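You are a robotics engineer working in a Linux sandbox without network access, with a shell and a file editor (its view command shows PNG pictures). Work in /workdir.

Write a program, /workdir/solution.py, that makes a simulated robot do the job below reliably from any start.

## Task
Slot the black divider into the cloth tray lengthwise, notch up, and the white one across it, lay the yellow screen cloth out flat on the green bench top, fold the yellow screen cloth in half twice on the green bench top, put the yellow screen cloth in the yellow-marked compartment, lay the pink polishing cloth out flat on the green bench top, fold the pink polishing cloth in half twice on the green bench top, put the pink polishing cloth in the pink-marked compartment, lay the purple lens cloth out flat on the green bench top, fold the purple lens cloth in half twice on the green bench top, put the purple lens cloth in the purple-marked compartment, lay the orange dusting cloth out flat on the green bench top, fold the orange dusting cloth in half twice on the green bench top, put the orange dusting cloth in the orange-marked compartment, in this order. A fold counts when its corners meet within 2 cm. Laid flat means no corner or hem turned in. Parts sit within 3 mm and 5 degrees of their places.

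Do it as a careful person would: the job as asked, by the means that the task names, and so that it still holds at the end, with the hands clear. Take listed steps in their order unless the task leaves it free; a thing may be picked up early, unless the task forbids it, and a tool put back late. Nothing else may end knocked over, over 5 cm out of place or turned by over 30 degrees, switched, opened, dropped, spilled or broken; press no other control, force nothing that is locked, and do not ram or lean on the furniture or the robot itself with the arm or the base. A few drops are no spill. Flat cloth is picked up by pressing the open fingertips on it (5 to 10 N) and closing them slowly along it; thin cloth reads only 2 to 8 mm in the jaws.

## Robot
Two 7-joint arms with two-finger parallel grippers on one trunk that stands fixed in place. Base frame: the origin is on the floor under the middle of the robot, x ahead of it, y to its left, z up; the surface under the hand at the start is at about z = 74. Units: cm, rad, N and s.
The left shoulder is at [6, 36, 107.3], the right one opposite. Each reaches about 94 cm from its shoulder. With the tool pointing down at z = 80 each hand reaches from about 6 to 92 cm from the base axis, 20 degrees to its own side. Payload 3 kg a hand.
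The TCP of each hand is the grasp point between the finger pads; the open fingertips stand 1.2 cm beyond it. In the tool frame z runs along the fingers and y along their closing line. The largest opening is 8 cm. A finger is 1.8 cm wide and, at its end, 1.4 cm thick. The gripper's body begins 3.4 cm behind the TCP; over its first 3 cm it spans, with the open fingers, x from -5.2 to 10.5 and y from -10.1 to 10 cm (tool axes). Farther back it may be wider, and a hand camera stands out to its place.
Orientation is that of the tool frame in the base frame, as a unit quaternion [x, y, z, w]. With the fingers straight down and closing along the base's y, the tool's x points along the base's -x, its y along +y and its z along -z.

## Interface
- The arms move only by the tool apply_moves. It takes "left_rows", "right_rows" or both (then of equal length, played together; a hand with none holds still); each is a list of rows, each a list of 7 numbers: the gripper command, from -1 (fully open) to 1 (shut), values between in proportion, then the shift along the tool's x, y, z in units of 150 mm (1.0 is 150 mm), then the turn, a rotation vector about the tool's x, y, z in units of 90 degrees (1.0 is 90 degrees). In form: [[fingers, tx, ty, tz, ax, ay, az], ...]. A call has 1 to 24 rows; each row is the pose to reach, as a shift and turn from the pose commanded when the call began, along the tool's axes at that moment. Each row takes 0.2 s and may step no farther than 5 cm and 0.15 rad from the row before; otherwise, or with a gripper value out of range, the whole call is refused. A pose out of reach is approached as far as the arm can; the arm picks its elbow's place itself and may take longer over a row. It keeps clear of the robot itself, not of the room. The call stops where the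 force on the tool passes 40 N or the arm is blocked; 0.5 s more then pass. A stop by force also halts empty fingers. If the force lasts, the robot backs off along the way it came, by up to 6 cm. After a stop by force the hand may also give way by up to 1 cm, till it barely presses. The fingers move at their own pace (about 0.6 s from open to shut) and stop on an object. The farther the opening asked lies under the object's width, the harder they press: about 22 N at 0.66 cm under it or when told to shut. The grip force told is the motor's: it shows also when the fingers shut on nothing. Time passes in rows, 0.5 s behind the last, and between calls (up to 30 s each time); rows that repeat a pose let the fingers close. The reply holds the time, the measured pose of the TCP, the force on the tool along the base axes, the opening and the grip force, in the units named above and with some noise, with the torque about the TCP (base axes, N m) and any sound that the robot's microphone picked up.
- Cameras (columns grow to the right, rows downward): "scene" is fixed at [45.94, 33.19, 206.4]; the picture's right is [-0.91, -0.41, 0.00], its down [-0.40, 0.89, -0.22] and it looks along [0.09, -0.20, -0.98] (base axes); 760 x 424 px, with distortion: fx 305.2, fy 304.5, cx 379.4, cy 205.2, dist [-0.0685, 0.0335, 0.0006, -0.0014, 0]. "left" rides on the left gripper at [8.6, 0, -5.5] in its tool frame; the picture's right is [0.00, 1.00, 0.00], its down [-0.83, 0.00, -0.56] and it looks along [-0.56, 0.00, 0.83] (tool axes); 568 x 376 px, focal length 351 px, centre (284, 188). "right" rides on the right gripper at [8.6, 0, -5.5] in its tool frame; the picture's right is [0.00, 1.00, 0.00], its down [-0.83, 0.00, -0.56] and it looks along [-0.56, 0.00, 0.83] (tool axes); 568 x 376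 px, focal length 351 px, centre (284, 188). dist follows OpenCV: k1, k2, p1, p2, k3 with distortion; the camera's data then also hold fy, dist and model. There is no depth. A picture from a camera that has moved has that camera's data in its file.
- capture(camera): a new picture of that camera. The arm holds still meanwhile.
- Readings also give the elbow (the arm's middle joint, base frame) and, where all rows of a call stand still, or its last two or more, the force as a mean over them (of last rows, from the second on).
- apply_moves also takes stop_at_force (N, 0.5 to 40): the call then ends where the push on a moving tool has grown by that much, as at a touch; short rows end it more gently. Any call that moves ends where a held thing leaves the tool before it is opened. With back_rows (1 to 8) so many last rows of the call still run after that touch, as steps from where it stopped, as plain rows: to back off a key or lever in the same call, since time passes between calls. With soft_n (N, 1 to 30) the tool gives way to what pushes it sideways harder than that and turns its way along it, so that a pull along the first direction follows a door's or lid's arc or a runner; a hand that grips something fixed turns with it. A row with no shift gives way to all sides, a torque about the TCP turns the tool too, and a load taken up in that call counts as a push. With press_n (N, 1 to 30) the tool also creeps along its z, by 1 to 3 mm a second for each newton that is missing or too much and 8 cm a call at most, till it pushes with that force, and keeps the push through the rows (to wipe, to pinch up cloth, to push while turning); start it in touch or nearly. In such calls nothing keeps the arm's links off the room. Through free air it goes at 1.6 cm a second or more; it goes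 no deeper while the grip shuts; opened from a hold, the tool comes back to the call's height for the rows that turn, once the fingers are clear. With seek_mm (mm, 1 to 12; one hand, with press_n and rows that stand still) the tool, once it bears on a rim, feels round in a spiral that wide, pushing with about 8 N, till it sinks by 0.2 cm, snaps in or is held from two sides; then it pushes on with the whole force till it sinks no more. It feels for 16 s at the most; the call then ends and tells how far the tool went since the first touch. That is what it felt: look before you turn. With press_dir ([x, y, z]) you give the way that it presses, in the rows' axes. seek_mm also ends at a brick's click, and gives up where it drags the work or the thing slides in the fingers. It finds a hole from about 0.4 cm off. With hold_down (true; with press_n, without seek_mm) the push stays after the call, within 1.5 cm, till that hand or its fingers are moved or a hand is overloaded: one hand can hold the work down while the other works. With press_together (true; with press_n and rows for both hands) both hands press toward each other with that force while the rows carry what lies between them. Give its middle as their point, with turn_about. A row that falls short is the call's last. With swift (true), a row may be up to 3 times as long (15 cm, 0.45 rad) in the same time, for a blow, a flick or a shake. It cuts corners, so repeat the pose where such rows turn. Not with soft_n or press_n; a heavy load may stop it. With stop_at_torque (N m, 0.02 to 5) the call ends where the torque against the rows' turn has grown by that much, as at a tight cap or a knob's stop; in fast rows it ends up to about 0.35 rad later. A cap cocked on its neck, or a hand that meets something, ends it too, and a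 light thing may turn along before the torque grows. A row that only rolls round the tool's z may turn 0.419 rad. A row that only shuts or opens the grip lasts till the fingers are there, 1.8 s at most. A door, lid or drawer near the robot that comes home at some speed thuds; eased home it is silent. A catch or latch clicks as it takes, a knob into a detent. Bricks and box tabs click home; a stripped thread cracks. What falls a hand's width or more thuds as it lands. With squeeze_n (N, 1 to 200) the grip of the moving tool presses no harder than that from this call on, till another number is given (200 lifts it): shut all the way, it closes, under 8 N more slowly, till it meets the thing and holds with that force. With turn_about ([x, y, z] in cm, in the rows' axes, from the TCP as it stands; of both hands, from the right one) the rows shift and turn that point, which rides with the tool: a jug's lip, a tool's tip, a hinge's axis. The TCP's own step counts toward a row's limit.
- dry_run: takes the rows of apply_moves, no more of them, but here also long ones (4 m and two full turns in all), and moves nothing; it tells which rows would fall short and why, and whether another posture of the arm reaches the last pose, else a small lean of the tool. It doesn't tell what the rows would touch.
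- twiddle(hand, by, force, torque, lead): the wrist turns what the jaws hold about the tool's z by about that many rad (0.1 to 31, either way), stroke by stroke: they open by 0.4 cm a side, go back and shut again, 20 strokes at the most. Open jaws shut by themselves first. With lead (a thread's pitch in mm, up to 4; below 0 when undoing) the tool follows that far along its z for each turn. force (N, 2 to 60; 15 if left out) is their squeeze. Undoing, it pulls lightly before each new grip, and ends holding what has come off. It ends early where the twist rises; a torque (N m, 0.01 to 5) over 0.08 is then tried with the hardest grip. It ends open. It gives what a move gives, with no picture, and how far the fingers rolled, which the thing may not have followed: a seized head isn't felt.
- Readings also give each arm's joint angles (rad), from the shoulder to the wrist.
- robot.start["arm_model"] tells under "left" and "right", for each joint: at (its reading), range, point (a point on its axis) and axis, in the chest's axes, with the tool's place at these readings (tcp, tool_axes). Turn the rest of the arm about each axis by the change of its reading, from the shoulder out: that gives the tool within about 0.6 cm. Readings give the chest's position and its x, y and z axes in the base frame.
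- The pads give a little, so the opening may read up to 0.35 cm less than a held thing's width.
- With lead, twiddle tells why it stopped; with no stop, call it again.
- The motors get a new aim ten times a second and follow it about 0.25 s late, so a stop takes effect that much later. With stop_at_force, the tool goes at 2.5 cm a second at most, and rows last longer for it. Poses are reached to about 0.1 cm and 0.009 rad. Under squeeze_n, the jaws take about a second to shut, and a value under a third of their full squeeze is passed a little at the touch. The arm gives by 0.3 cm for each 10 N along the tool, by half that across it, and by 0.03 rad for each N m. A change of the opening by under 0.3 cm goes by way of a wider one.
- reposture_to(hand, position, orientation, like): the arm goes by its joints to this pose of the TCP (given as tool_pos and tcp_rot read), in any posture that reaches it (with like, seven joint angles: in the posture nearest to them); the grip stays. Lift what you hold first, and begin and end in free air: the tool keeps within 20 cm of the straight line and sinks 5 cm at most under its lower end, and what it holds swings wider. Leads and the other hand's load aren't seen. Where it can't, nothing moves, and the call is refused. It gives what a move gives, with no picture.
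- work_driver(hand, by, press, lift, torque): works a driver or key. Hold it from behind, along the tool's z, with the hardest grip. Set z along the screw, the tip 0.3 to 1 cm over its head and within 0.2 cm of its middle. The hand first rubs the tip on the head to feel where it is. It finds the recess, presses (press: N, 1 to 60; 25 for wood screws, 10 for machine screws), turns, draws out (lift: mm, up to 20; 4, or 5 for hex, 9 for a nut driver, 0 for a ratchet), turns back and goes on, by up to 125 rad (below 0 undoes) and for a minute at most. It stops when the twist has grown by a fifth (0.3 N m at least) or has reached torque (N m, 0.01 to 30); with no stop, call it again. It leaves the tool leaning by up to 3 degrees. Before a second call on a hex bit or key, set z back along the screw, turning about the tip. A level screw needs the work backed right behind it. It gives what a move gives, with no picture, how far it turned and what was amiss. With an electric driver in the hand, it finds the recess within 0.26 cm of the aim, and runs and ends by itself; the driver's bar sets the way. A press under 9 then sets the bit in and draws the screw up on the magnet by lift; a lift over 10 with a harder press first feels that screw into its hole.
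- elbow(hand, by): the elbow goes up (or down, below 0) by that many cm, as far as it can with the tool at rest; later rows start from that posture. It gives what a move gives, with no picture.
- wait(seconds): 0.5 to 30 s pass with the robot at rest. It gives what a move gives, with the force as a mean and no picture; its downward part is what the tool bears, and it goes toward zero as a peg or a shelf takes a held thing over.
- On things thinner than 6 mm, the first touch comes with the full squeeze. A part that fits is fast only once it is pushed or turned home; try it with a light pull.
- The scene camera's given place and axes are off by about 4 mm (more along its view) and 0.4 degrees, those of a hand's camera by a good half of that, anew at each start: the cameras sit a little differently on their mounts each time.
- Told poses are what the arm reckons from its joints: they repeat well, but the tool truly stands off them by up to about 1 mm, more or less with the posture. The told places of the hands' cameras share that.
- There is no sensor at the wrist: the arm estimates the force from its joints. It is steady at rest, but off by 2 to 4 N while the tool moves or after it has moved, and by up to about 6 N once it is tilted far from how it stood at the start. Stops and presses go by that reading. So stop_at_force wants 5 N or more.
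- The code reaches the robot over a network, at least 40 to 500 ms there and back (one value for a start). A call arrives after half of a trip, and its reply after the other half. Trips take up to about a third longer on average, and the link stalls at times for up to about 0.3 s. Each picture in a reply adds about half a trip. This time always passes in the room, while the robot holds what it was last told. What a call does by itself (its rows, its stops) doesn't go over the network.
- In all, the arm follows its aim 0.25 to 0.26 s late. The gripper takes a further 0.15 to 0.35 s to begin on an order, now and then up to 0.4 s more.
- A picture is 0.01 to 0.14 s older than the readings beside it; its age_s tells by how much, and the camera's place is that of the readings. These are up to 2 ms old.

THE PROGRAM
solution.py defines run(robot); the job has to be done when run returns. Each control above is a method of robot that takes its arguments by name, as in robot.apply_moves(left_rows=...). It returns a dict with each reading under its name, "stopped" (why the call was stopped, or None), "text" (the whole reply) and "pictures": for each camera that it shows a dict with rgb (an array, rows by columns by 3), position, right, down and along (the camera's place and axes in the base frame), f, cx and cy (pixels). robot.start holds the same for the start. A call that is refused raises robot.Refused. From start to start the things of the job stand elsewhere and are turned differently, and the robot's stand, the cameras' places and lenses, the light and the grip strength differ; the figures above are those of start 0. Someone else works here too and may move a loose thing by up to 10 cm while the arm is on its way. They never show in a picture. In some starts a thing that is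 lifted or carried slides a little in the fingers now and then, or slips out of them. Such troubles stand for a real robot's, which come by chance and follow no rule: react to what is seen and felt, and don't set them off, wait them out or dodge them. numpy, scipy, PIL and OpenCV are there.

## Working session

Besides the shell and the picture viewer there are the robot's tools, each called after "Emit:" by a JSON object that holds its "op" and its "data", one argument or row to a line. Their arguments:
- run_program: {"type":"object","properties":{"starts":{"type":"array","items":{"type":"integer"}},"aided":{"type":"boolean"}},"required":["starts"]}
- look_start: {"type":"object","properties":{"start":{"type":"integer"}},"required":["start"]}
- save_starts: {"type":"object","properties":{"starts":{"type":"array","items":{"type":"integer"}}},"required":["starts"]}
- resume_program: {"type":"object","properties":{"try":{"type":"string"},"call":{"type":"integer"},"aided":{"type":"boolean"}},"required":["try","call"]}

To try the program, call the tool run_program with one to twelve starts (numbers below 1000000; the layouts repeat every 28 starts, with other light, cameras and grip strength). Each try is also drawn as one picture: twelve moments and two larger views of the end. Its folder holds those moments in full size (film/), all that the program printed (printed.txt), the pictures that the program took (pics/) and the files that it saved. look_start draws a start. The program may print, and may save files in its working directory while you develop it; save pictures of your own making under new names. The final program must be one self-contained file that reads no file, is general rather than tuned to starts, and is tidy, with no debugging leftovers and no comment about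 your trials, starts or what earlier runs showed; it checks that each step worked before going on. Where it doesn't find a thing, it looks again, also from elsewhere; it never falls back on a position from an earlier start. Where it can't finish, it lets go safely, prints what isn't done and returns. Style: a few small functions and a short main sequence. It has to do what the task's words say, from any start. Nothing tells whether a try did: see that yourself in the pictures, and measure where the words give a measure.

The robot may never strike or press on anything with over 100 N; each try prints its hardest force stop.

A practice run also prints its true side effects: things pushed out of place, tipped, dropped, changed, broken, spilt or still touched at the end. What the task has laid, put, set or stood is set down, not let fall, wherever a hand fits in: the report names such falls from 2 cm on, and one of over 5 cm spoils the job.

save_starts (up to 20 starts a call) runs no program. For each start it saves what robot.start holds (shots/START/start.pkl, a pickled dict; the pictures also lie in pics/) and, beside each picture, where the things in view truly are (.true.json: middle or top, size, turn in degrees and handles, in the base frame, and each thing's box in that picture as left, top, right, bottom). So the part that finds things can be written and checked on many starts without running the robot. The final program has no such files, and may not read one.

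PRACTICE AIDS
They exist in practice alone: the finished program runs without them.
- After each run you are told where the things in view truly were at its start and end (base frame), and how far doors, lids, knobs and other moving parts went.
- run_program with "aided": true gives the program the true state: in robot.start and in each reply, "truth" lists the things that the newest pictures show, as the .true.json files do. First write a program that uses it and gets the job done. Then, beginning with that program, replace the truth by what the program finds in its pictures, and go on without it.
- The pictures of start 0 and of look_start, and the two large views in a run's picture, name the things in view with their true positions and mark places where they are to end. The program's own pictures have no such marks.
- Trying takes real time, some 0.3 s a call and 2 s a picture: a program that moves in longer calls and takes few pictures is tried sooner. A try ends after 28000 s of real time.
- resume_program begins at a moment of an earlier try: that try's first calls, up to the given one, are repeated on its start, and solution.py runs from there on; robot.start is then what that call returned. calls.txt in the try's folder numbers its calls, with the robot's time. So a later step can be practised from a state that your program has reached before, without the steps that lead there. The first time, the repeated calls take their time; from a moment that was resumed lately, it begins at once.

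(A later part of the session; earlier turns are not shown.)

Emit:
{"op": "run_program", "data": {
  "starts": [400,401,402,403,404,405,406,407,408,409,410,411],
  "aided": false
}}

```text
start 400: the program ran to its end; ended at 3709 s after 1548 calls; force stops 0; side effects: none; picture: runs/133_start400/film.png
truly, at the start (base frame, cm): black divider middle [67.5, -9.4, 76.5], turned -81.0 degrees; white divider middle [72.6, -8.6, 76.5], turned -81.0 degrees; yellow screen cloth middle [35.2, 17.4, 75.7], its own corners [[38.9, 16.5, 74.1], [34.3, 25.1, 74.1], [31.3, 11.8, 74.6], [36.6, 6.1, 74.2]], 22% lying open; green bench top top [63.0, -7.5, 74.0], turned 90.0 degrees; yellow-marked compartment top [36.3, -32.8, 74.4], turned -90.0 degrees; pink polishing cloth middle [37.8, 41.6, 75.8], its own corners [[39.9, 34.9, 74.1], [32.4, 43.0, 74.1], [33.5, 53.5, 74.1], [42.5, 38.2, 74.2]], 38% lying open; pink-marked compartment top [53.7, -32.8, 74.4], turned -90.0 degrees; purple lens cloth middle [63.9, 36.4, 75.4], its own corners [[66.7, 40.6, 74.1], [60.8, 47.6, 74.1], [50.8, 36.5, 74.8], [63.3, 30.4, 74.1]], 45% lying open; purple-marked compartment top [36.3, -49.2, 74.4], turned -90.0 degrees; orange dusting cloth middle [64.0, 14.7, 75.7], its own corners [[60.4, 7.8, 74.2], [55.9, 14.6, 74.1], [61.3, 15.4, 76.6], [76.2, 17.7, 74.1]], 35% lying open; orange-marked compartment top [53.7, -49.2, 74.4], turned -90.0 degrees; cloth tray middle [45.0, -41.0, 76.0], turned -90.0 degrees
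truly, at the end (base frame, cm): black divider middle [45.0, -41.0, 76.1], turned -180.0 degrees; white divider middle [45.0, -41.0, 76.1], turned -90.0 degrees; yellow screen cloth middle [35.5, -32.8, 74.9], its own corners [[42.3, -27.6, 74.5], [40.7, -27.0, 74.9], [41.2, -26.8, 75.1], [41.0, -27.6, 74.5]], 26% lying open; green bench top top [63.0, -7.5, 74.0], turned 90.0 degrees; yellow-marked compartment top [36.3, -32.7, 74.4], turned -90.0 degrees; pink polishing cloth middle [53.7, -32.8, 74.8], its own corners [[58.7, -27.1, 74.5], [59.6, -26.8, 74.8], [59.8, -26.7, 75.0], [58.2, -26.2, 75.3]], 27% lying open; pink-marked compartment top [53.7, -32.7, 74.4], turned -90.0 degrees; purple lens cloth middle [36.0, -49.1, 74.9], its own corners [[42.5, -43.5, 74.9], [41.0, -42.9, 75.1], [40.9, -42.6, 75.4], [41.0, -43.7, 74.5]], 27% lying open; purple-marked compartment top [36.3, -49.1, 74.4], turned -90.0 degrees; orange dusting cloth middle [53.4, -49.0, 74.9], its own corners [[60.0, -43.5, 74.7], [58.5, -43.9, 74.5], [58.7, -42.6, 75.7], [59.0, -43.1, 74.7]], 28% lying open; orange-marked compartment top [53.7, -49.1, 74.4], turned -90.0 degrees; cloth tray middle [45.0, -40.9, 76.0], turned -90.0 degrees; black lead middle [56.9, -81.7, 74.3]; black test plug middle [68.4, -77.7, 74.5], turned -90.0 degrees
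Starting again with the pink one, because the second fold is uneven.
Starting again with the pink one, because the second fold is uneven.
Starting again with the pink one, because the second fold is uneven.
Starting again with the pink one, because the cloth would not open.
Starting again with the purple one, because the first fold is uneven.
Starting again with the purple one, because the purple cloth lies rumpled.
Starting again with the orange one, because the orange cloth lies rumpled.

start 401: the program ran to its end; ended at 4037 s after 1668 calls; force stops 0; side effects: none; picture: runs/133_start401/film.png
truly, at the start (base frame, cm): black divider middle [68.6, -1.6, 76.5], turned -81.0 degrees; white divider middle [73.7, -0.8, 76.5], turned -81.0 degrees; yellow screen cloth middle [35.2, 27.4, 75.7], its own corners [[38.9, 26.5, 74.1], [34.3, 35.1, 74.1], [31.3, 21.8, 74.6], [36.6, 16.1, 74.2]], 22% lying open; green bench top top [63.0, 2.5, 74.0], turned 90.0 degrees; yellow-marked compartment top [36.3, -22.8, 74.4], turned -90.0 degrees; pink polishing cloth middle [37.8, 51.6, 75.8], its own corners [[39.9, 44.9, 74.1], [32.3, 53.0, 74.1], [33.4, 63.5, 74.1], [42.4, 48.2, 74.2]], 38% lying open; pink-marked compartment top [53.7, -22.8, 74.4], turned -90.0 degrees; purple lens cloth middle [56.8, 46.0, 75.6], its own corners [[58.8, 49.8, 74.1], [51.6, 54.9, 74.1], [52.2, 47.7, 76.4], [56.3, 38.7, 74.1]], 35% lying open; purple-marked compartment top [36.3, -39.2, 74.4], turned -90.0 degrees; orange dusting cloth middle [60.3, 25.3, 75.5], its own corners [[54.5, 19.2, 74.8], [51.6, 26.9, 74.1], [65.7, 37.4, 74.3], [71.7, 22.7, 74.1]], 36% lying open; orange-marked compartment top [53.7, -39.2, 74.4], turned -90.0 degrees; cloth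 tray middle [45.0, -31.0, 76.0], turned -90.0 degrees; divider stand middle [71.2, -1.2, 75.0], turned -81.0 degrees
truly, at the end (base frame, cm): black divider middle [44.8, -31.0, 76.1], turned 180.0 degrees; white divider middle [44.8, -30.9, 76.1], turned -90.0 degrees; yellow screen cloth middle [35.6, -23.4, 75.0], its own corners [[40.6, -17.1, 75.2], [40.7, -17.8, 74.5], [41.0, -17.0, 74.7], [40.6, -17.4, 75.1]], 26% lying open; green bench top top [63.0, 2.5, 74.0], turned 90.0 degrees; yellow-marked compartment top [36.1, -22.7, 74.4], turned -90.0 degrees; pink polishing cloth middle [52.7, -22.5, 74.8], its own corners [[58.5, -17.5, 74.6], [58.3, -16.9, 74.6], [58.9, -17.0, 75.2], [58.0, -17.3, 76.2]], 25% lying open; pink-marked compartment top [53.5, -22.8, 74.4], turned -90.0 degrees; purple lens cloth middle [35.6, -39.3, 74.9], its own corners [[40.5, -32.8, 75.6], [40.9, -33.1, 75.1], [41.4, -33.1, 74.7], [40.4, -33.7, 74.5]], 26% lying open; purple-marked compartment top [36.1, -39.1, 74.4], turned -90.0 degrees; orange dusting cloth middle [53.0, -39.4, 74.9], its own corners [[58.9, -33.3, 74.7], [58.1, -33.8, 74.5], [58.3, -33.1, 75.9], [58.8, -33.6, 74.8]], 27% lying open; orange-marked compartment top [53.5, -39.2, 74.4], turned -90.0 degrees; black lead middle [56.9, -71.7, 74.3]; black test plug middle [68.4, -67.7, 74.5], turned -90.0 degrees; black test plug middle [68.4, -75.7, 74.5], turned -90.0 degrees; cloth tray middle [44.8, -31.0, 76.0], turned -90.0 degrees; red lead middle [56.9, -87.7, 74.3]
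Starting again with the pink one, because the second fold is uneven.
Starting again with the pink one, because the second fold is uneven.
Starting again with the pink one, because the cloth would not open.
Starting again with the purple one, because the second fold is uneven.
Starting again with the purple one, because the cloth would not open.
Starting again with the purple one, because the second fold is uneven.
Starting again with the purple one, because the cloth would not open.
Starting again with the orange one, because no cloth hangs from the hand.

start 402: the program ran to its end; ended at 2147 s after 791 calls; force stops 2, the hardest at 40 N; side effects: none; picture: runs/133_start402/film.png
truly, at the start (base frame, cm): black divider middle [67.7, 8.5, 76.5], turned -83.0 degrees; white divider middle [72.8, 9.2, 76.5], turned -83.0 degrees; yellow screen cloth middle [35.2, 32.4, 75.7], its own corners [[38.9, 31.5, 74.1], [34.3, 40.1, 74.1], [31.3, 26.8, 74.6], [36.6, 21.1, 74.2]], 22% lying open; green bench top top [63.0, 7.5, 74.0], turned 90.0 degrees; yellow-marked compartment top [36.3, -17.8, 74.4], turned -90.0 degrees; pink polishing cloth middle [37.8, 56.6, 75.8], its own corners [[39.9, 49.9, 74.1], [32.3, 58.0, 74.1], [33.5, 68.5, 74.1], [43.0, 52.8, 74.1]], 38% lying open; pink-marked compartment top [53.7, -17.8, 74.4], turned -90.0 degrees; purple lens cloth middle [58.4, 54.9, 75.7], its own corners [[60.9, 58.4, 74.1], [54.4, 65.1, 74.1], [45.5, 55.2, 75.2], [59.2, 46.2, 74.1]], 41% lying open; purple-marked compartment top [36.3, -34.2, 74.4], turned -90.0 degrees; orange dusting cloth middle [67.4, 31.3, 76.4], its own corners [[68.2, 23.8, 75.1], [60.9, 30.4, 74.1], [58.3, 36.5, 74.8], [76.1, 33.9, 74.1]], 32% lying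 open; orange-marked compartment top [53.7, -34.2, 74.4], turned -90.0 degrees; cloth tray middle [45.0, -26.0, 76.0], turned -90.0 degrees; divider stand middle [70.2, 8.8, 75.0], turned -83.0 degrees
truly, at the end (base frame, cm): black divider middle [44.3, -25.9, 76.1], turned 0.0 degrees; white divider middle [44.3, -25.8, 76.1], turned -90.0 degrees; yellow screen cloth middle [35.4, -17.8, 74.8], its own corners [[40.1, -11.5, 75.4], [41.4, -12.3, 74.7], [41.1, -11.6, 74.7], [40.9, -12.6, 74.5]], 26% lying open; green bench top top [63.0, 7.5, 74.0], turned 90.0 degrees; yellow-marked compartment top [35.6, -17.7, 74.4], turned -90.0 degrees; pink polishing cloth middle [52.3, 55.8, 75.3], its own corners [[48.9, 60.4, 74.1], [52.5, 43.5, 75.3], [45.4, 61.0, 74.1], [47.4, 56.5, 77.2]], 28% lying open; pink-marked compartment top [53.0, -17.6, 74.4], turned -90.0 degrees; purple lens cloth middle [53.9, 54.7, 77.2], its own corners [[60.5, 55.3, 74.1], [59.8, 50.4, 74.1], [51.9, 57.2, 77.3], [54.1, 55.8, 77.0]], 24% lying open; purple-marked compartment top [35.6, -34.1, 74.4], turned -90.0 degrees; orange dusting cloth middle [80.9, 37.8, 75.5], its own corners [[81.8, 35.2, 74.1], [79.8, 38.3, 75.5], [71.7, 37.7, 74.1], [76.4, 43.3, 74.1]], 26% lying open; orange-marked compartment top [53.0, -34.0, 74.4], turned -90.0 degrees; black lead middle [56.9, -66.7, 74.3]; black test plug middle [68.4, -62.7, 74.5], turned -90.0 degrees; black test plug middle [68.4, -70.7, 74.5], turned -90.0 degrees; red lead middle [56.9, -82.7, 74.3]; red test plug middle [68.4, -78.7, 74.5], turned -90.0 degrees
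Starting again with the pink one, because two cloths cling together.
Starting again with the pink one, because two cloths cling together.
Starting again with the pink one, because no cloth hangs from the hand.
Starting again with the pink one, because two cloths cling together.
Starting again with the pink one, because two cloths cling together.
Starting again with the pink one, because no cloth hangs from the hand.
Starting again with the pink one, because two cloths cling together.
Starting again with the pink one, because no cloth hangs from the hand.
Starting again with the pink one, because two cloths cling together.
Starting again with the pink one, because no cloth hangs from the hand.
Starting again with the pink one, because two cloths cling together.
Starting again with the pink one, because no cloth hangs from the hand.
Starting again with the pink one, because two cloths cling together.
Starting again with the pink one, because no cloth hangs from the hand.
Starting again with the pink one, because two cloths cling together.
Starting again with the pink one, because no cloth hangs from the hand.
Starting again with the pink one, because two cloths cling together.
Starting again with the pink one, because no cloth hangs from the hand.
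Starting again with the pink one, because two cloths cling together.
Starting again with the pink one, because no cloth hangs from the hand.
Starting again with the pink one, because two cloths cling together.
Starting again with the pink one, because no cloth hangs from the hand.
Starting again with the pink one, because two cloths cling together.
Starting again with the pink one, because no cloth hangs from the hand.
Starting again with the pink one, because two cloths cling together.
Starting again with the pink one, because no cloth hangs from the hand.
Starting again with the pink one, because two cloths cling together.
Starting again with the pink one, because no cloth hangs from the hand.
Starting again with the pink one, because stopped in row 10 (left hand): the force on the tool passed its limit at 40 N (the readings are from after the stop); the commanded pose is now the measured one.
Stopped because stopped in row 11 (left hand): the force on the tool passed its limit at 40 N (the readings are from after the stop); the commanded pose is now the measured one. Not done: the pink cloth, the purple cloth, the orange cloth

start 403: the program ran to its end; ended at 4741 s after 1803 calls; force stops 0; side effects: none; picture: runs/133_start403/film.png
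truly, at the start (base frame, cm): black divider middle [68.0, 3.0, 76.5], turned -92.0 degrees; white divider middle [73.2, 2.8, 76.5], turned -92.0 degrees; yellow screen cloth middle [35.2, 27.4, 75.7], its own corners [[38.9, 26.5, 74.1], [34.3, 35.1, 74.1], [31.3, 21.8, 74.6], [36.6, 16.1, 74.2]], 22% lying open; green bench top top [63.0, 2.5, 74.0], turned 90.0 degrees; yellow-marked compartment top [36.3, -22.8, 74.4], turned -90.0 degrees; pink polishing cloth middle [37.9, 51.6, 75.8], its own corners [[39.9, 44.9, 74.1], [32.4, 53.0, 74.1], [33.5, 63.5, 74.1], [42.5, 48.2, 74.2]], 38% lying open; pink-marked compartment top [53.7, -22.8, 74.4], turned -90.0 degrees; purple lens cloth middle [61.7, 46.5, 75.5], its own corners [[64.1, 49.2, 74.1], [57.7, 56.2, 74.1], [48.3, 46.4, 75.8], [61.2, 37.8, 74.1]], 42% lying open; orange dusting cloth middle [64.0, 24.7, 75.8], its own corners [[61.3, 17.8, 74.3], [56.0, 23.3, 74.1], [62.6, 23.0, 77.3], [74.7, 26.7, 74.2]], 30% lying open; orange-marked compartment top [53.7, -39.2, 74.4], turned -90.0 degrees; cloth tray middle [45.0, -31.0, 76.0], turned -90.0 degrees; divider stand middle [70.6, 2.9, 75.0], turned -92.0 degrees
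truly, at the end (base frame, cm): black divider middle [45.0, -30.8, 76.1], turned -180.0 degrees; white divider middle [45.1, -30.8, 76.1], turned -90.0 degrees; yellow screen cloth middle [35.7, -23.0, 75.0], its own corners [[42.4, -17.1, 74.7], [41.1, -17.4, 74.5], [39.8, -16.3, 75.2], [39.7, -16.9, 75.0]], 28% lying open; green bench top top [63.0, 2.5, 74.0], turned 90.0 degrees; yellow-marked compartment top [36.3, -22.6, 74.4], turned -90.0 degrees; pink polishing cloth middle [53.5, -23.0, 74.8], its own corners [[59.5, -17.6, 74.9], [58.9, -17.5, 75.0], [58.9, -17.2, 74.5], [59.4, -17.1, 74.8]], 26% lying open; pink-marked compartment top [53.7, -22.5, 74.4], turned -90.0 degrees; purple lens cloth middle [36.1, -39.3, 74.9], its own corners [[41.6, -33.2, 75.7], [41.1, -33.8, 74.5], [42.1, -33.3, 74.6], [41.8, -33.5, 75.0]], 26% lying open; purple-marked compartment top [36.3, -39.0, 74.4], turned -90.0 degrees; orange dusting cloth middle [43.4, 9.6, 74.5], its own corners [[53.9, 0.8, 74.1], [49.7, 24.7, 74.1], [51.3, 13.4, 75.1], [35.9, -5.2, 74.6]], 59% lying open; orange-marked compartment top [53.7, -38.9, 74.4], turned -90.0 degrees; black lead middle [56.9, -71.7, 74.3]; black test plug middle [68.4, -67.7, 74.5], turned -90.0 degrees; black test plug middle [68.4, -75.8, 74.5], turned -90.0 degrees; cloth tray middle [45.0, -30.7, 76.0], turned -90.0 degrees; red lead middle [56.9, -87.7, 74.3]
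Starting again with the yellow one, because the second fold is uneven.
Starting again with the yellow one, because the second fold is uneven.
Starting again with the yellow one, because the second fold is uneven.
Starting again with the yellow one, because the far corners would not come up together.
Starting again with the yellow one, because the second fold is uneven.
Starting again with the yellow one, because the yellow cloth lies rumpled.
Starting again with the yellow one, because the second fold is uneven.
Starting again with the yellow one, because the cloth would not open.
Stopped because the time is up. Not done: the orange cloth

start 404: the program ran to its end; ended at 4670 s after 1750 calls; force stops 0; side effects: none; picture: runs/133_start404/film.png
truly, at the start (base frame, cm): black divider middle [68.8, -0.4, 76.5], turned -89.0 degrees; white divider middle [74.0, -0.3, 76.5], turned -89.0 degrees; yellow screen cloth middle [35.2, 27.4, 75.7], its own corners [[38.9, 26.5, 74.1], [34.3, 35.1, 74.1], [31.3, 21.8, 74.6], [36.6, 16.1, 74.2]], 22% lying open; green bench top top [63.0, 2.5, 74.0], turned 90.0 degrees; yellow-marked compartment top [36.3, -22.8, 74.4], turned -90.0 degrees; pink polishing cloth middle [37.8, 51.6, 75.8], its own corners [[39.9, 44.9, 74.1], [32.3, 53.0, 74.1], [33.4, 63.5, 74.1], [42.4, 48.2, 74.2]], 38% lying open; pink-marked compartment top [53.7, -22.8, 74.4], turned -90.0 degrees; purple lens cloth middle [63.2, 50.4, 75.3], its own corners [[65.5, 53.7, 74.1], [60.1, 61.3, 74.1], [49.9, 46.6, 74.1], [62.9, 42.6, 74.1]], 43% lying open; purple-marked compartment top [36.3, -39.2, 74.4], turned -90.0 degrees; orange dusting cloth middle [66.4, 24.8, 75.4], its own corners [[63.5, 17.2, 74.4], [58.8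, 23.2, 74.1], [59.0, 36.1, 74.6], [78.7, 28.7, 74.2]], 43% lying open; orange-marked compartment top [53.7, -39.2, 74.4], turned -90.0 degrees; cloth tray middle [45.0, -31.0, 76.0], turned -90.0 degrees; divider stand middle [71.4, -0.4, 75.0], turned -89.0 degrees
truly, at the end (base frame, cm): black divider middle [44.6, -31.1, 76.1], turned -180.0 degrees; white divider middle [44.5, -31.1, 76.1], turned -90.0 degrees; yellow screen cloth middle [35.5, -23.7, 74.9], its own corners [[40.6, -17.4, 75.6], [41.1, -17.8, 75.2], [41.6, -17.9, 75.1], [41.1, -18.4, 74.6]], 26% lying open; green bench top top [63.0, 2.5, 74.0], turned 90.0 degrees; yellow-marked compartment top [35.8, -22.9, 74.4], turned -90.0 degrees; pink polishing cloth middle [52.8, -23.5, 74.9], its own corners [[57.8, -17.0, 75.4], [57.8, -17.5, 74.8], [59.2, -17.9, 74.5], [57.8, -18.1, 74.5]], 27% lying open; pink-marked compartment top [53.2, -22.9, 74.4], turned -90.0 degrees; purple lens cloth middle [35.9, -40.2, 74.9], its own corners [[41.9, -34.3, 75.0], [40.0, -33.5, 75.0], [40.0, -32.9, 75.1], [41.0, -34.3, 74.5]], 28% lying open; purple-marked compartment top [35.9, -39.3, 74.4], turned -90.0 degrees; orange dusting cloth middle [53.1, -39.9, 74.9], its own corners [[57.8, -33.3, 75.0], [58.4, -33.8, 74.9], [58.9, -33.7, 74.8], [58.2, -34.3, 74.5]], 26% lying open; orange-marked compartment top [53.3, -39.3, 74.4], turned -90.0 degrees; black lead middle [56.9, -71.7, 74.3]; black test plug middle [68.4, -67.7, 74.5], turned -90.0 degrees; black test plug middle [68.4, -75.7, 74.5], turned -90.0 degrees; cloth tray middle [44.5, -31.1, 76.0], turned -90.0 degrees; red lead middle [56.9, -87.7, 74.3]
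Starting again with the pink one, because the second fold is uneven.
Starting again with the pink one, because the second fold is uneven.
Starting again with the pink one, because the far corners would not come up together.
Starting again with the pink one, because the cloth does not lie folded in its compartment.
Starting again with the pink one, because the cloth would not open.
Starting again with the pink one, because the second fold is uneven.
Starting again with the pink one, because the second fold is uneven.
Starting again with the purple one, because the first fold is uneven.

start 405: the program ran to its end; ended at 3395 s after 1353 calls; force stops 0; side effects: none; picture: runs/133_start405/film.png
truly, at the start (base frame, cm): black divider middle [67.4, -5.9, 76.5], turned -87.0 degrees; white divider middle [72.6, -5.6, 76.5], turned -87.0 degrees; yellow screen cloth middle [35.2, 27.4, 75.7], its own corners [[38.9, 26.5, 74.1], [34.3, 35.1, 74.1], [31.3, 21.8, 74.6], [36.6, 16.1, 74.2]], 22% lying open; green bench top top [63.0, 2.5, 74.0], turned 90.0 degrees; yellow-marked compartment top [36.3, -22.8, 74.4], turned -90.0 degrees; pink polishing cloth middle [37.8, 51.6, 75.8], its own corners [[39.9, 44.9, 74.1], [32.3, 53.0, 74.1], [33.4, 63.5, 74.1], [42.4, 48.2, 74.2]], 38% lying open; pink-marked compartment top [53.7, -22.8, 74.4], turned -90.0 degrees; purple lens cloth middle [60.4, 44.5, 75.6], its own corners [[63.0, 49.0, 74.1], [56.1, 53.9, 74.1], [46.1, 44.6, 74.7], [59.6, 39.3, 74.8]], 45% lying open; purple-marked compartment top [36.3, -39.2, 74.4], turned -90.0 degrees; orange dusting cloth middle [61.1, 22.0, 75.8], its own corners [[57.9, 16.4, 74.1], [53.4, 22.8, 74.1], [56.4, 34.0, 74.2], [73.3, 21.7, 74.1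]], 38% lying open; orange-marked compartment top [53.7, -39.2, 74.4], turned -90.0 degrees; cloth tray middle [45.0, -31.0, 76.0], turned -90.0 degrees; divider stand middle [70.0, -5.7, 75.0], turned -87.0 degrees
truly, at the end (base frame, cm): black divider middle [45.1, -31.1, 76.1], turned -180.0 degrees; white divider middle [45.1, -31.1, 76.1], turned -90.0 degrees; yellow screen cloth middle [35.5, -23.6, 74.8], its own corners [[40.3, -17.7, 74.9], [40.1, -17.9, 76.0], [41.1, -18.2, 74.5], [41.7, -18.2, 74.8]], 27% lying open; green bench top top [63.0, 2.5, 74.0], turned 90.0 degrees; yellow-marked compartment top [36.3, -22.8, 74.4], turned -90.0 degrees; pink polishing cloth middle [53.1, -22.9, 74.9], its own corners [[58.2, -16.8, 75.6], [59.2, -17.5, 74.8], [59.9, -17.3, 74.5], [58.4, -17.5, 74.5]], 27% lying open; pink-marked compartment top [53.7, -22.8, 74.4], turned -90.0 degrees; purple lens cloth middle [36.1, -40.0, 74.8], its own corners [[41.2, -34.5, 75.1], [41.7, -33.8, 75.0], [41.6, -34.2, 74.7], [40.9, -34.3, 75.2]], 27% lying open; purple-marked compartment top [36.3, -39.2, 74.4], turned -90.0 degrees; orange dusting cloth middle [53.0, -40.0, 75.0], its own corners [[59.3, -33.9, 74.7], [57.4, -33.3, 75.0], [57.2, -32.9, 75.0], [57.7, -34.3, 74.5]], 27% lying open; orange-marked compartment top [53.7, -39.2, 74.4], turned -90.0 degrees; black lead middle [56.9, -71.7, 74.3]; black test plug middle [68.4, -67.7, 74.5], turned -90.0 degrees; black test plug middle [68.4, -75.7, 74.5], turned -90.0 degrees; cloth tray middle [45.0, -31.0, 76.0], turned -90.0 degrees; red lead middle [56.9, -87.7, 74.3]
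Starting again with the pink one, because the second fold is uneven.
Starting again with the pink one, because the second fold is uneven.
Starting again with the pink one, because the cloth is not in the fingers.
Starting again with the pink one, because the far corners would not come up together.
Starting again with the purple one, because the second fold is uneven.

start 406: the program ran to its end; ended at 4797 s after 1960 calls; force stops 0; side effects: none; picture: runs/133_start406/film.png
truly, at the start (base frame, cm): black divider middle [69.3, 8.2, 76.5], turned -101.0 degrees; white divider middle [74.4, 7.2, 76.5], turned -101.0 degrees; yellow screen cloth middle [35.2, 32.4, 75.7], its own corners [[38.9, 31.5, 74.1], [34.3, 40.1, 74.1], [31.3, 26.8, 74.6], [36.6, 21.1, 74.2]], 22% lying open; green bench top top [63.0, 7.5, 74.0], turned 90.0 degrees; yellow-marked compartment top [36.3, -17.8, 74.4], turned -90.0 degrees; pink polishing cloth middle [37.8, 56.6, 75.8], its own corners [[39.9, 49.9, 74.1], [32.3, 58.0, 74.1], [33.4, 68.5, 74.1], [42.4, 53.2, 74.2]], 38% lying open; pink-marked compartment top [53.7, -17.8, 74.4], turned -90.0 degrees; purple lens cloth middle [55.8, 50.3, 75.9], its own corners [[57.0, 53.7, 74.1], [51.0, 59.1, 74.1], [52.3, 55.2, 75.9], [54.9, 42.7, 74.1]], 31% lying open; purple-marked compartment top [36.3, -34.2, 74.4], turned -90.0 degrees; orange dusting cloth middle [66.0, 30.5, 75.5], its own corners [[63.2, 23.3, 74.1], [57.9, 29.6, 74.1], [59.1, 41.0, 74.5], [77.7, 33.1, 74.2]], 40% lying open; orange-marked compartment top [53.7, -34.2, 74.4], turned -90.0 degrees; cloth tray middle [45.0, -26.0, 76.0], turned -90.0 degrees; divider stand middle [71.9, 7.7, 75.0], turned -101.0 degrees
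truly, at the end (base frame, cm): black divider middle [44.7, -26.1, 76.1], turned 0.0 degrees; white divider middle [44.7, -26.1, 76.1], turned -90.0 degrees; yellow screen cloth middle [35.7, -18.8, 74.8], its own corners [[41.3, -13.1, 75.4], [40.6, -13.6, 76.3], [41.4, -13.1, 74.6], [41.4, -13.1, 75.3]], 26% lying open; green bench top top [63.0, 7.5, 74.0], turned 90.0 degrees; yellow-marked compartment top [36.0, -17.9, 74.4], turned -90.0 degrees; pink polishing cloth middle [53.1, -18.5, 74.9], its own corners [[58.0, -12.3, 75.5], [58.5, -13.3, 74.5], [59.8, -13.3, 74.6], [58.8, -13.2, 75.3]], 27% lying open; pink-marked compartment top [53.4, -17.8, 74.4], turned -90.0 degrees; purple lens cloth middle [35.3, -35.3, 75.0], its own corners [[41.5, -29.4, 75.1], [40.4, -29.0, 75.0], [39.8, -28.4, 75.2], [40.0, -29.7, 74.5]], 27% lying open; purple-marked compartment top [36.0, -34.3, 74.4], turned -90.0 degrees; orange dusting cloth middle [52.9, -34.7, 75.0], its own corners [[59.7, -29.3, 75.2], [58.4, -28.7, 75.4], [58.5, -28.5, 75.6], [58.4, -29.3, 74.6]], 26% lying open; orange-marked compartment top [53.4, -34.2, 74.4], turned -90.0 degrees; black lead middle [56.9, -66.7, 74.3]; black test plug middle [68.4, -62.7, 74.5], turned -90.0 degrees; black test plug middle [68.4, -70.7, 74.5], turned -90.0 degrees; red lead middle [56.9, -82.7, 74.3]; red test plug middle [68.4, -78.7, 74.5], turned -90.0 degrees
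Starting again with the pink one, because the cloth is not in the fingers.
Starting again with the pink one, because the far corners would not come up together.
Starting again with the pink one, because the second fold is uneven.
Starting again with the pink one, because the second fold is uneven.
Starting again with the pink one, because the second fold is uneven.
Starting again with the pink one, because the second fold is uneven.
Starting again with the purple one, because the second fold is uneven.
Starting again with the orange one, because the far corners would not come up together.
Starting again with the orange one, because the second fold is uneven.
Starting again with the orange one, because the first fold is uneven.

start 407: the program ran to its end; ended at 5067 s after 2006 calls; force stops 0; side effects: none; picture: runs/133_start407/film.png
truly, at the start (base frame, cm): black divider middle [69.1, 6.0, 76.5], turned -99.0 degrees; white divider middle [74.2, 5.2, 76.5], turned -99.0 degrees; yellow screen cloth middle [35.2, 32.4, 75.7], its own corners [[38.9, 31.5, 74.1], [34.3, 40.1, 74.1], [31.3, 26.8, 74.6], [36.6, 21.1, 74.2]], 22% lying open; green bench top top [63.0, 7.5, 74.0], turned 90.0 degrees; yellow-marked compartment top [36.3, -17.8, 74.4], turned -90.0 degrees; pink polishing cloth middle [37.9, 56.6, 75.8], its own corners [[39.9, 49.9, 74.1], [32.4, 58.0, 74.1], [33.5, 68.5, 74.1], [42.5, 53.2, 74.2]], 38% lying open; pink-marked compartment top [53.7, -17.8, 74.4], turned -90.0 degrees; purple lens cloth middle [61.7, 57.4, 75.5], its own corners [[63.1, 62.0, 74.1], [58.1, 66.2, 74.1], [49.4, 61.2, 75.6], [59.7, 52.1, 74.6]], 40% lying open; purple-marked compartment top [36.3, -34.2, 74.4], turned -90.0 degrees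; orange dusting cloth middle [64.7, 32.9, 75.8], its own corners [[62.9, 26.4, 74.1], [56.6, 32.9, 74.1], [56.9, 42.4, 74.2], [76.6, 36.6, 74.1]], 40% lying open; orange-marked compartment top [53.7, -34.2, 74.4], turned -90.0 degrees; cloth tray middle [45.0, -26.0, 76.0], turned -90.0 degrees; divider stand middle [71.7, 5.6, 75.0], turned -99.0 degrees
truly, at the end (base frame, cm): black divider middle [44.3, -25.7, 76.1], turned -1.0 degrees; white divider middle [44.3, -25.7, 76.1], turned -90.0 degrees; yellow screen cloth middle [35.1, -18.0, 74.9], its own corners [[40.7, -12.0, 75.5], [40.6, -12.1, 75.2], [41.1, -12.1, 74.9], [40.4, -12.7, 74.7]], 26% lying open; green bench top top [63.0, 7.5, 74.0], turned 90.0 degrees; yellow-marked compartment top [35.7, -17.4, 74.4], turned -91.0 degrees; pink polishing cloth middle [52.8, -17.9, 74.8], its own corners [[58.3, -12.4, 74.5], [58.5, -12.7, 75.4], [59.0, -12.9, 74.9], [58.3, -11.7, 74.7]], 27% lying open; pink-marked compartment top [53.1, -17.6, 74.4], turned -91.0 degrees; purple lens cloth middle [34.5, -34.2, 74.9], its own corners [[40.0, -28.1, 75.4], [39.6, -28.6, 75.1], [41.0, -28.7, 75.0], [40.1, -29.4, 74.7]], 26% lying open; purple-marked compartment top [35.5, -33.8, 74.4], turned -91.0 degrees; orange dusting cloth middle [51.7, -34.8, 74.9], its own corners [[55.9, -28.2, 75.3], [56.5, -28.6, 75.1], [58.0, -29.1, 74.9], [57.7, -29.7, 74.5]], 27% lying open; orange-marked compartment top [52.9, -34.0, 74.4], turned -91.0 degrees; black lead middle [56.9, -66.7, 74.3]; black test plug middle [68.4, -62.7, 74.5], turned -90.0 degrees; black test plug middle [68.4, -70.8, 74.5], turned -90.0 degrees; red lead middle [56.9, -82.7, 74.3]; red test plug middle [68.4, -78.7, 74.5], turned -90.0 degrees
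Starting again with the yellow one, because the cloth is not in the fingers.
Starting again with the yellow one, because the second fold is uneven.
Starting again with the yellow one, because the first fold is uneven.
Starting again with the yellow one, because the second fold is uneven.
Starting again with the yellow one, because the cloth is not in the fingers.
Starting again with the yellow one, because the second fold is uneven.
Starting again with the yellow one, because the far corners would not come up together.
Starting again with the purple one, because the cloth is not in the fingers.
Starting again with the purple one, because the far corners would not come up together.
Starting again with the purple one, because the second fold is uneven.
Starting again with the orange one, because the second fold is uneven.

start 408: the program ran to its end; ended at 3438 s after 1283 calls; force stops 0; side effects: none; picture: runs/133_start408/film.png
truly, at the start (base frame, cm): black divider middle [69.1, -14.9, 76.5], turned -101.0 degrees; white divider middle [74.2, -15.8, 76.5], turned -101.0 degrees; yellow screen cloth middle [35.2, 17.4, 75.7], its own corners [[38.9, 16.5, 74.1], [34.3, 25.1, 74.1], [31.3, 11.8, 74.6], [36.6, 6.1, 74.2]], 22% lying open; green bench top top [63.0, -7.5, 74.0], turned 90.0 degrees; yellow-marked compartment top [36.3, -32.8, 74.4], turned -90.0 degrees; pink polishing cloth middle [37.8, 41.6, 75.8], its own corners [[39.9, 34.9, 74.1], [32.4, 43.0, 74.1], [33.5, 53.5, 74.1], [42.5, 38.2, 74.2]], 38% lying open; pink-marked compartment top [53.7, -32.8, 74.4], turned -90.0 degrees; purple lens cloth middle [55.6, 33.9, 75.7], its own corners [[57.7, 36.4, 74.1], [49.7, 42.3, 74.1], [43.3, 33.8, 75.8], [56.0,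 25.4, 74.1]], 40% lying open; orange dusting cloth middle [61.0, 9.1, 75.7], its own corners [[57.3, 2.8, 74.2], [53.6, 11.3, 74.1], [57.6, 21.2, 74.3], [73.2, 8.3, 74.1]], 39% lying open; orange-marked compartment top [53.7, -49.2, 74.4], turned -90.0 degrees; cloth tray middle [45.0, -41.0, 76.0], turned -90.0 degrees; divider stand middle [71.7, -15.3, 75.0], turned -101.0 degrees
truly, at the end (base frame, cm): black divider middle [45.1, -41.1, 76.1], turned 180.0 degrees; white divider middle [45.1, -41.1, 76.1], turned -90.0 degrees; yellow screen cloth middle [36.0, -33.6, 74.9], its own corners [[40.8, -27.4, 75.7], [41.0, -27.5, 75.2], [41.9, -27.6, 75.1], [41.6, -28.1, 74.5]], 26% lying open; green bench top top [63.0, -7.5, 74.0], turned 90.0 degrees; yellow-marked compartment top [36.4, -33.0, 74.4], turned -90.0 degrees; pink polishing cloth middle [53.1, -33.9, 74.8], its own corners [[59.0, -28.5, 74.8], [58.2, -27.8, 75.0], [59.2, -28.5, 74.5], [59.1, -28.0, 74.6]], 27% lying open; pink-marked compartment top [53.8, -33.0, 74.4], turned -90.0 degrees; purple lens cloth middle [36.2, -49.9, 75.0], its own corners [[41.1, -43.3, 75.0], [41.6, -44.2, 75.2], [42.5, -44.1, 75.0], [41.6, -44.5, 74.6]], 27% lying open; purple-marked compartment top [36.4, -49.4, 74.4], turned -90.0 degrees; orange dusting cloth middle [53.5, -49.7, 75.0], its own corners [[57.8, -43.0, 75.3], [58.8, -44.2, 74.5], [59.8, -43.7, 74.6], [58.3, -43.4, 75.2]], 27% lying open; orange-marked compartment top [53.8, -49.4, 74.4], turned -90.0 degrees; cloth tray middle [45.1, -41.2, 76.0], turned -90.0 degrees; black lead middle [56.9, -81.7, 74.3]; black test plug middle [68.4, -77.7, 74.5], turned -90.0 degrees
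Starting again with the purple one, because the purple cloth lies rumpled.
Starting again with the purple one, because the purple cloth lies rumpled.
Starting again with the purple one, because the far corners would not come up together.
Starting again with the orange one, because the second fold is uneven.

start 409: the program ran to its end; ended at 5112 s after 1875 calls; force stops 1, the hardest at 52 N; side effects: none; picture: runs/133_start409/film.png
truly, at the start (base frame, cm): black divider middle [68.6, -7.5, 76.5], turned -95.0 degrees; white divider middle [73.8, -8.0, 76.5], turned -95.0 degrees; yellow screen cloth middle [35.2, 27.4, 75.7], its own corners [[38.9, 26.5, 74.1], [34.3, 35.1, 74.1], [31.3, 21.8, 74.6], [36.6, 16.1, 74.2]], 22% lying open; green bench top top [63.0, 2.5, 74.0], turned 90.0 degrees; pink polishing cloth middle [37.8, 51.6, 75.8], its own corners [[39.9, 44.9, 74.1], [32.3, 53.0, 74.1], [33.4, 63.5, 74.1], [42.4, 48.2, 74.2]], 38% lying open; pink-marked compartment top [53.7, -22.8, 74.4], turned -90.0 degrees; purple lens cloth middle [60.6, 54.3, 75.7], its own corners [[62.8, 56.2, 74.1], [56.8, 64.9, 75.6], [55.6, 56.0, 76.1], [62.6, 47.1, 74.1]], 36% lying open; purple-marked compartment top [36.3, -39.2, 74.4], turned -90.0 degrees; orange dusting cloth middle [63.6, 23.3, 75.4], its own corners [[61.2, 16.2, 74.3], [57.1, 21.6, 74.1], [53.0, 31.2, 74.2], [75.2, 29.0, 74.1]], 42% lying open; orange-marked compartment top [53.7, -39.2, 74.4], turned -90.0 degrees; cloth tray middle [45.0, -31.0, 76.0], turned -90.0 degrees; divider stand middle [71.2, -7.8, 75.0], turned -95.0 degrees
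truly, at the end (base frame, cm): black divider middle [44.8, -31.0, 76.1], turned -180.0 degrees; white divider middle [44.8, -30.9, 76.1], turned -90.0 degrees; yellow screen cloth middle [35.6, -22.7, 74.9], its own corners [[41.8, -16.5, 75.2], [40.4, -16.8, 76.4], [40.1, -17.3, 74.5], [40.6, -16.9, 74.6]], 28% lying open; green bench top top [63.0, 2.5, 74.0], turned 90.0 degrees; yellow-marked compartment top [36.1, -22.8, 74.4], turned -90.0 degrees; pink polishing cloth middle [50.2, 15.8, 76.2], its own corners [[45.7, 10.2, 74.5], [51.8, 16.9, 74.1], [51.8, 10.7, 74.1], [47.1, 10.5, 75.4]], 22% lying open; pink-marked compartment top [53.5, -22.8, 74.4], turned -90.0 degrees; purple lens cloth middle [60.6, 54.3, 75.7], its own corners [[62.8, 56.2, 74.1], [56.8, 64.9, 75.6], [55.6, 56.0, 76.1], [62.6, 47.1, 74.1]], 36% lying open; purple-marked compartment top [36.1, -39.2, 74.4], turned -90.0 degrees; orange dusting cloth middle [79.8, 36.3, 76.2], its own corners [[78.6, 28.7, 75.4], [73.7, 34.7, 74.1], [74.4, 37.4, 74.1], [82.2, 37.2, 74.1]], 20% lying open; orange-marked compartment top [53.5, -39.2, 74.4], turned -90.0 degrees; black lead middle [56.9, -71.7, 74.3]; black test plug middle [68.4, -67.7, 74.5], turned -90.0 degrees; black test plug middle [68.4, -75.7, 74.5], turned -90.0 degrees; cloth tray middle [44.8, -31.0, 76.0], turned -90.0 degrees; red lead middle [56.9, -87.7, 74.3]
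Starting again with the pink one, because the second fold is uneven.
Starting again with the pink one, because the second fold is uneven.
Starting again with the pink one, because the second fold is uneven.
Starting again with the pink one, because the second fold is uneven.
Starting again with the pink one, because the second fold is uneven.
Starting again with the pink one, because the pink cloth lies rumpled.
Starting again with the pink one, because the pink cloth lies rumpled.
Starting again with the pink one, because the cloth would not open.
Starting again with the pink one, because stopped in row 16 (right hand): the force on the tool passed its limit at 52 N (the readings are from after the stop); the commanded pose is now the measured one.
Starting again with the pink one, because the pink cloth lies rumpled.
Stopped because the cloth would not open. Not done: the pink cloth, the purple cloth, the orange cloth

start 410: the program ran to its end; ended at 4704 s after 1850 calls; force stops 2, the hardest at 40 N; side effects: none; picture: runs/133_start410/film.png
truly, at the start (base frame, cm): black divider middle [69.1, 0.1, 76.5], turned -89.0 degrees; white divider middle [74.3, 0.2, 76.5], turned -89.0 degrees; yellow screen cloth middle [35.2, 27.4, 75.7], its own corners [[38.9, 26.5, 74.1], [34.3, 35.1, 74.1], [31.3, 21.8, 74.6], [36.6, 16.1, 74.2]], 22% lying open; green bench top top [63.0, 2.5, 74.0], turned 90.0 degrees; yellow-marked compartment top [36.3, -22.8, 74.4], turned -90.0 degrees; pink polishing cloth middle [37.8, 51.6, 75.8], its own corners [[39.9, 44.9, 74.1], [32.3, 53.0, 74.1], [33.4, 63.5, 74.1], [42.4, 48.2, 74.2]], 38% lying open; pink-marked compartment top [53.7, -22.8, 74.4], turned -90.0 degrees; purple lens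 cloth middle [60.4, 42.5, 75.6], its own corners [[61.5, 46.2, 74.1], [56.6, 52.4, 74.1], [48.1, 43.2, 76.4], [60.0, 34.3, 74.1]], 40% lying open; purple-marked compartment top [36.3, -39.2, 74.4], turned -90.0 degrees; orange dusting cloth middle [61.2, 21.3, 75.8], its own corners [[58.0, 14.6, 74.1], [53.6, 20.3, 74.1], [51.2, 26.7, 74.4], [70.6, 29.2, 74.1]], 36% lying open; orange-marked compartment top [53.7, -39.2, 74.4], turned -90.0 degrees; cloth tray middle [45.0, -31.0, 76.0], turned -90.0 degrees; divider stand middle [71.7, 0.2, 75.0], turned -89.0 degrees
truly, at the end (base frame, cm): black divider middle [45.0, -30.7, 76.1], turned -180.0 degrees; white divider middle [44.9, -30.7, 76.1], turned -90.0 degrees; yellow screen cloth middle [35.5, -22.8, 74.8], its own corners [[42.3, -17.9, 75.2], [40.9, -18.1, 76.5], [41.1, -17.7, 74.8], [41.6, -17.5, 74.9]], 27% lying open; green bench top top [63.0, 2.5, 74.0], turned 90.0 degrees; yellow-marked compartment top [36.2, -22.6, 74.4], turned -90.0 degrees; pink polishing cloth middle [53.3, -23.5, 74.8], its own corners [[59.1, -17.8, 75.0], [58.6, -18.1, 75.1], [58.7, -17.7, 74.5], [58.8, -17.2, 74.7]], 27% lying open; pink-marked compartment top [53.6, -22.5, 74.4], turned -90.0 degrees; purple lens cloth middle [42.7, 11.0, 74.9], its own corners [[34.1, -4.6, 75.0], [51.9, 12.9, 74.1], [48.9, 25.3, 74.1], [50.4, 10.4, 74.1]], 38% lying open; purple-marked compartment top [36.3, -39.0, 74.4], turned -90.0 degrees; orange dusting cloth middle [81.9, 35.2, 76.1], its own corners [[77.2, 29.2, 74.1], [74.3, 35.3, 74.1], [76.6, 33.8, 74.1], [87.3, 35.5, 74.1]], 24% lying open; orange-marked compartment top [53.7, -38.9, 74.4], turned -90.0 degrees; black lead middle [56.9, -71.7, 74.3]; black test plug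 middle [68.4, -67.7, 74.5], turned -90.0 degrees; black test plug middle [68.4, -75.7, 74.5], turned -90.0 degrees; cloth tray middle [45.0, -30.8, 76.0], turned -90.0 degrees; red lead middle [56.9, -87.7, 74.3]
Starting again with the yellow one, because the second fold is uneven.
Starting again with the yellow one, because the yellow cloth lies rumpled.
Starting again with the yellow one, because the cloth is not in the fingers.
Starting again with the yellow one, because the far corners would not come up together.
Starting again with the yellow one, because the second fold is uneven.
Starting again with the yellow one, because the yellow cloth lies rumpled.
Starting again with the yellow one, because the yellow cloth lies rumpled.
Starting again with the yellow one, because the cloth would not open.
Starting again with the yellow one, because stopped in row 16 (right hand): the force on the tool passed its limit at 40 N (the readings are from after the stop); the commanded pose is now the measured one.
Stopped because the time is up. Not done: the purple cloth, the orange cloth

start 411: the program ran to its end; ended at 3652 s after 1290 calls; force stops 0; side effects: none; picture: runs/133_start411/film.png
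truly, at the start (base frame, cm): black divider middle [68.6, -3.6, 76.5], turned -93.0 degrees; white divider middle [73.8, -3.9, 76.5], turned -93.0 degrees; yellow screen cloth middle [35.2, 27.4, 75.7], its own corners [[38.9, 26.5, 74.1], [34.3, 35.1, 74.1], [31.3, 21.8, 74.6], [36.6, 16.1, 74.2]], 22% lying open; green bench top top [63.0, 2.5, 74.0], turned 90.0 degrees; yellow-marked compartment top [36.3, -22.8, 74.4], turned -90.0 degrees; pink polishing cloth middle [37.8, 51.6, 75.8], its own corners [[39.9, 44.9, 74.1], [32.3, 53.0, 74.1], [33.4, 63.5, 74.1], [42.4, 48.2, 74.2]], 38% lying open; pink-marked compartment top [53.7, -22.8, 74.4], turned -90.0 degrees; purple lens cloth middle [62.4, 44.0, 75.4], its own corners [[65.2, 47.1, 74.1], [59.4, 55.2, 74.1], [48.5, 43.3, 75.0], [60.9, 37.1, 74.1]], 44% lying open; orange dusting cloth middle [60.2, 23.6, 75.6], its own corners [[55.0, 17.9, 74.2], [52.4, 25.4, 74.1], [58.6, 36.2, 74.6], [72.7, 22.1, 74.1]], 39% lying open; orange-marked compartment top [53.7, -39.2, 74.4], turned -90.0 degrees; cloth tray middle [45.0, -31.0, 76.0], turned -90.0 degrees; divider stand middle [71.2, -3.8, 75.0], turned -93.0 degrees
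truly, at the end (base frame, cm): black divider middle [45.0, -30.8, 76.1], turned 180.0 degrees; white divider middle [44.9, -30.8, 76.1], turned -90.0 degrees; yellow screen cloth middle [35.9, -22.9, 74.9], its own corners [[40.4, -16.4, 75.6], [41.0, -17.7, 74.5], [41.8, -17.1, 75.2], [41.8, -17.2, 75.3]], 27% lying open; green bench top top [63.0, 2.5, 74.0], turned 90.0 degrees; yellow-marked compartment top [36.3, -22.6, 74.4], turned -90.0 degrees; pink polishing cloth middle [53.4, -22.7, 74.8], its own corners [[59.8, -17.1, 75.0], [58.5, -16.6, 75.2], [58.3, -17.0, 74.5], [59.2, -16.9, 74.9]], 28% lying open; pink-marked compartment top [53.7, -22.6, 74.4], turned -90.0 degrees; purple lens cloth middle [48.5, 11.5, 76.2], its own corners [[55.1, 14.9, 74.4], [50.6, 15.3, 75.7], [46.6, 12.3, 74.1], [48.6, 8.3, 74.1]], 17% lying open; purple-marked compartment top [36.3, -39.0, 74.4], turned -90.0 degrees; orange dusting cloth middle [46.4, -1.8, 75.7], its own corners [[58.1, 2.0, 74.3], [40.1, -3.2, 74.2], [43.3, 9.4, 75.2], [40.1, -7.0, 74.1]], 31% lying open; orange-marked compartment top [53.7, -39.0, 74.4], turned -90.0 degrees; black lead middle [56.9, -71.7, 74.3]; black test plug middle [68.4, -67.7, 74.5], turned -90.0 degrees; black test plug middle [68.4, -75.7, 74.5], turned -90.0 degrees; cloth tray middle [45.0, -30.8, 76.0], turned -90.0 degrees; red lead middle [56.9, -87.7, 74.3]
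Starting again with the pink one, because the cloth is not in the fingers.
Starting again with the pink one, because the pink cloth lies rumpled.
Starting again with the purple one, because two cloths cling together.
Starting again with the purple one, because two cloths cling together.
Starting again with the purple one, because two cloths cling together.
Starting again with the purple one, because no cloth hangs from the hand.
Starting again with the purple one, because two cloths cling together.
Starting again with the purple one, because no cloth hangs from the hand.
Starting again with the purple one, because two cloths cling together.
Starting again with the purple one, because two cloths cling together.
Starting again with the purple one, because no cloth hangs from the hand.
Starting again with the purple one, because two cloths cling together.
Starting again with the purple one, because no cloth hangs from the hand.
Starting again with the purple one, because two cloths cling together.
Starting again with the purple one, because no cloth hangs from the hand.
Starting again with the purple one, because no cloth hangs from the hand.
Starting again with the purple one, because no cloth hangs from the hand.
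Starting again with the purple one, because two cloths cling together.
Starting again with the purple one, because two cloths cling together.
Starting again with the purple one, because two cloths cling together.
Starting again with the purple one, because two cloths cling together.
Starting again with the purple one, because two cloths cling together.
Starting again with the purple one, because two cloths cling together.
Starting again with the purple one, because two cloths cling together.
Starting again with the purple one, because two cloths cling together.
Starting again with the purple one, because two cloths cling together.
Starting again with the purple one, because two cloths cling together.
Starting again with the purple one, because two cloths cling together.
Starting again with the purple one, because two cloths cling together.
Starting again with the purple one, because two cloths cling together.
Starting again with the purple one, because two cloths cling together.
Stopped because two cloths cling together. Not done: the purple cloth, the orange cloth
```

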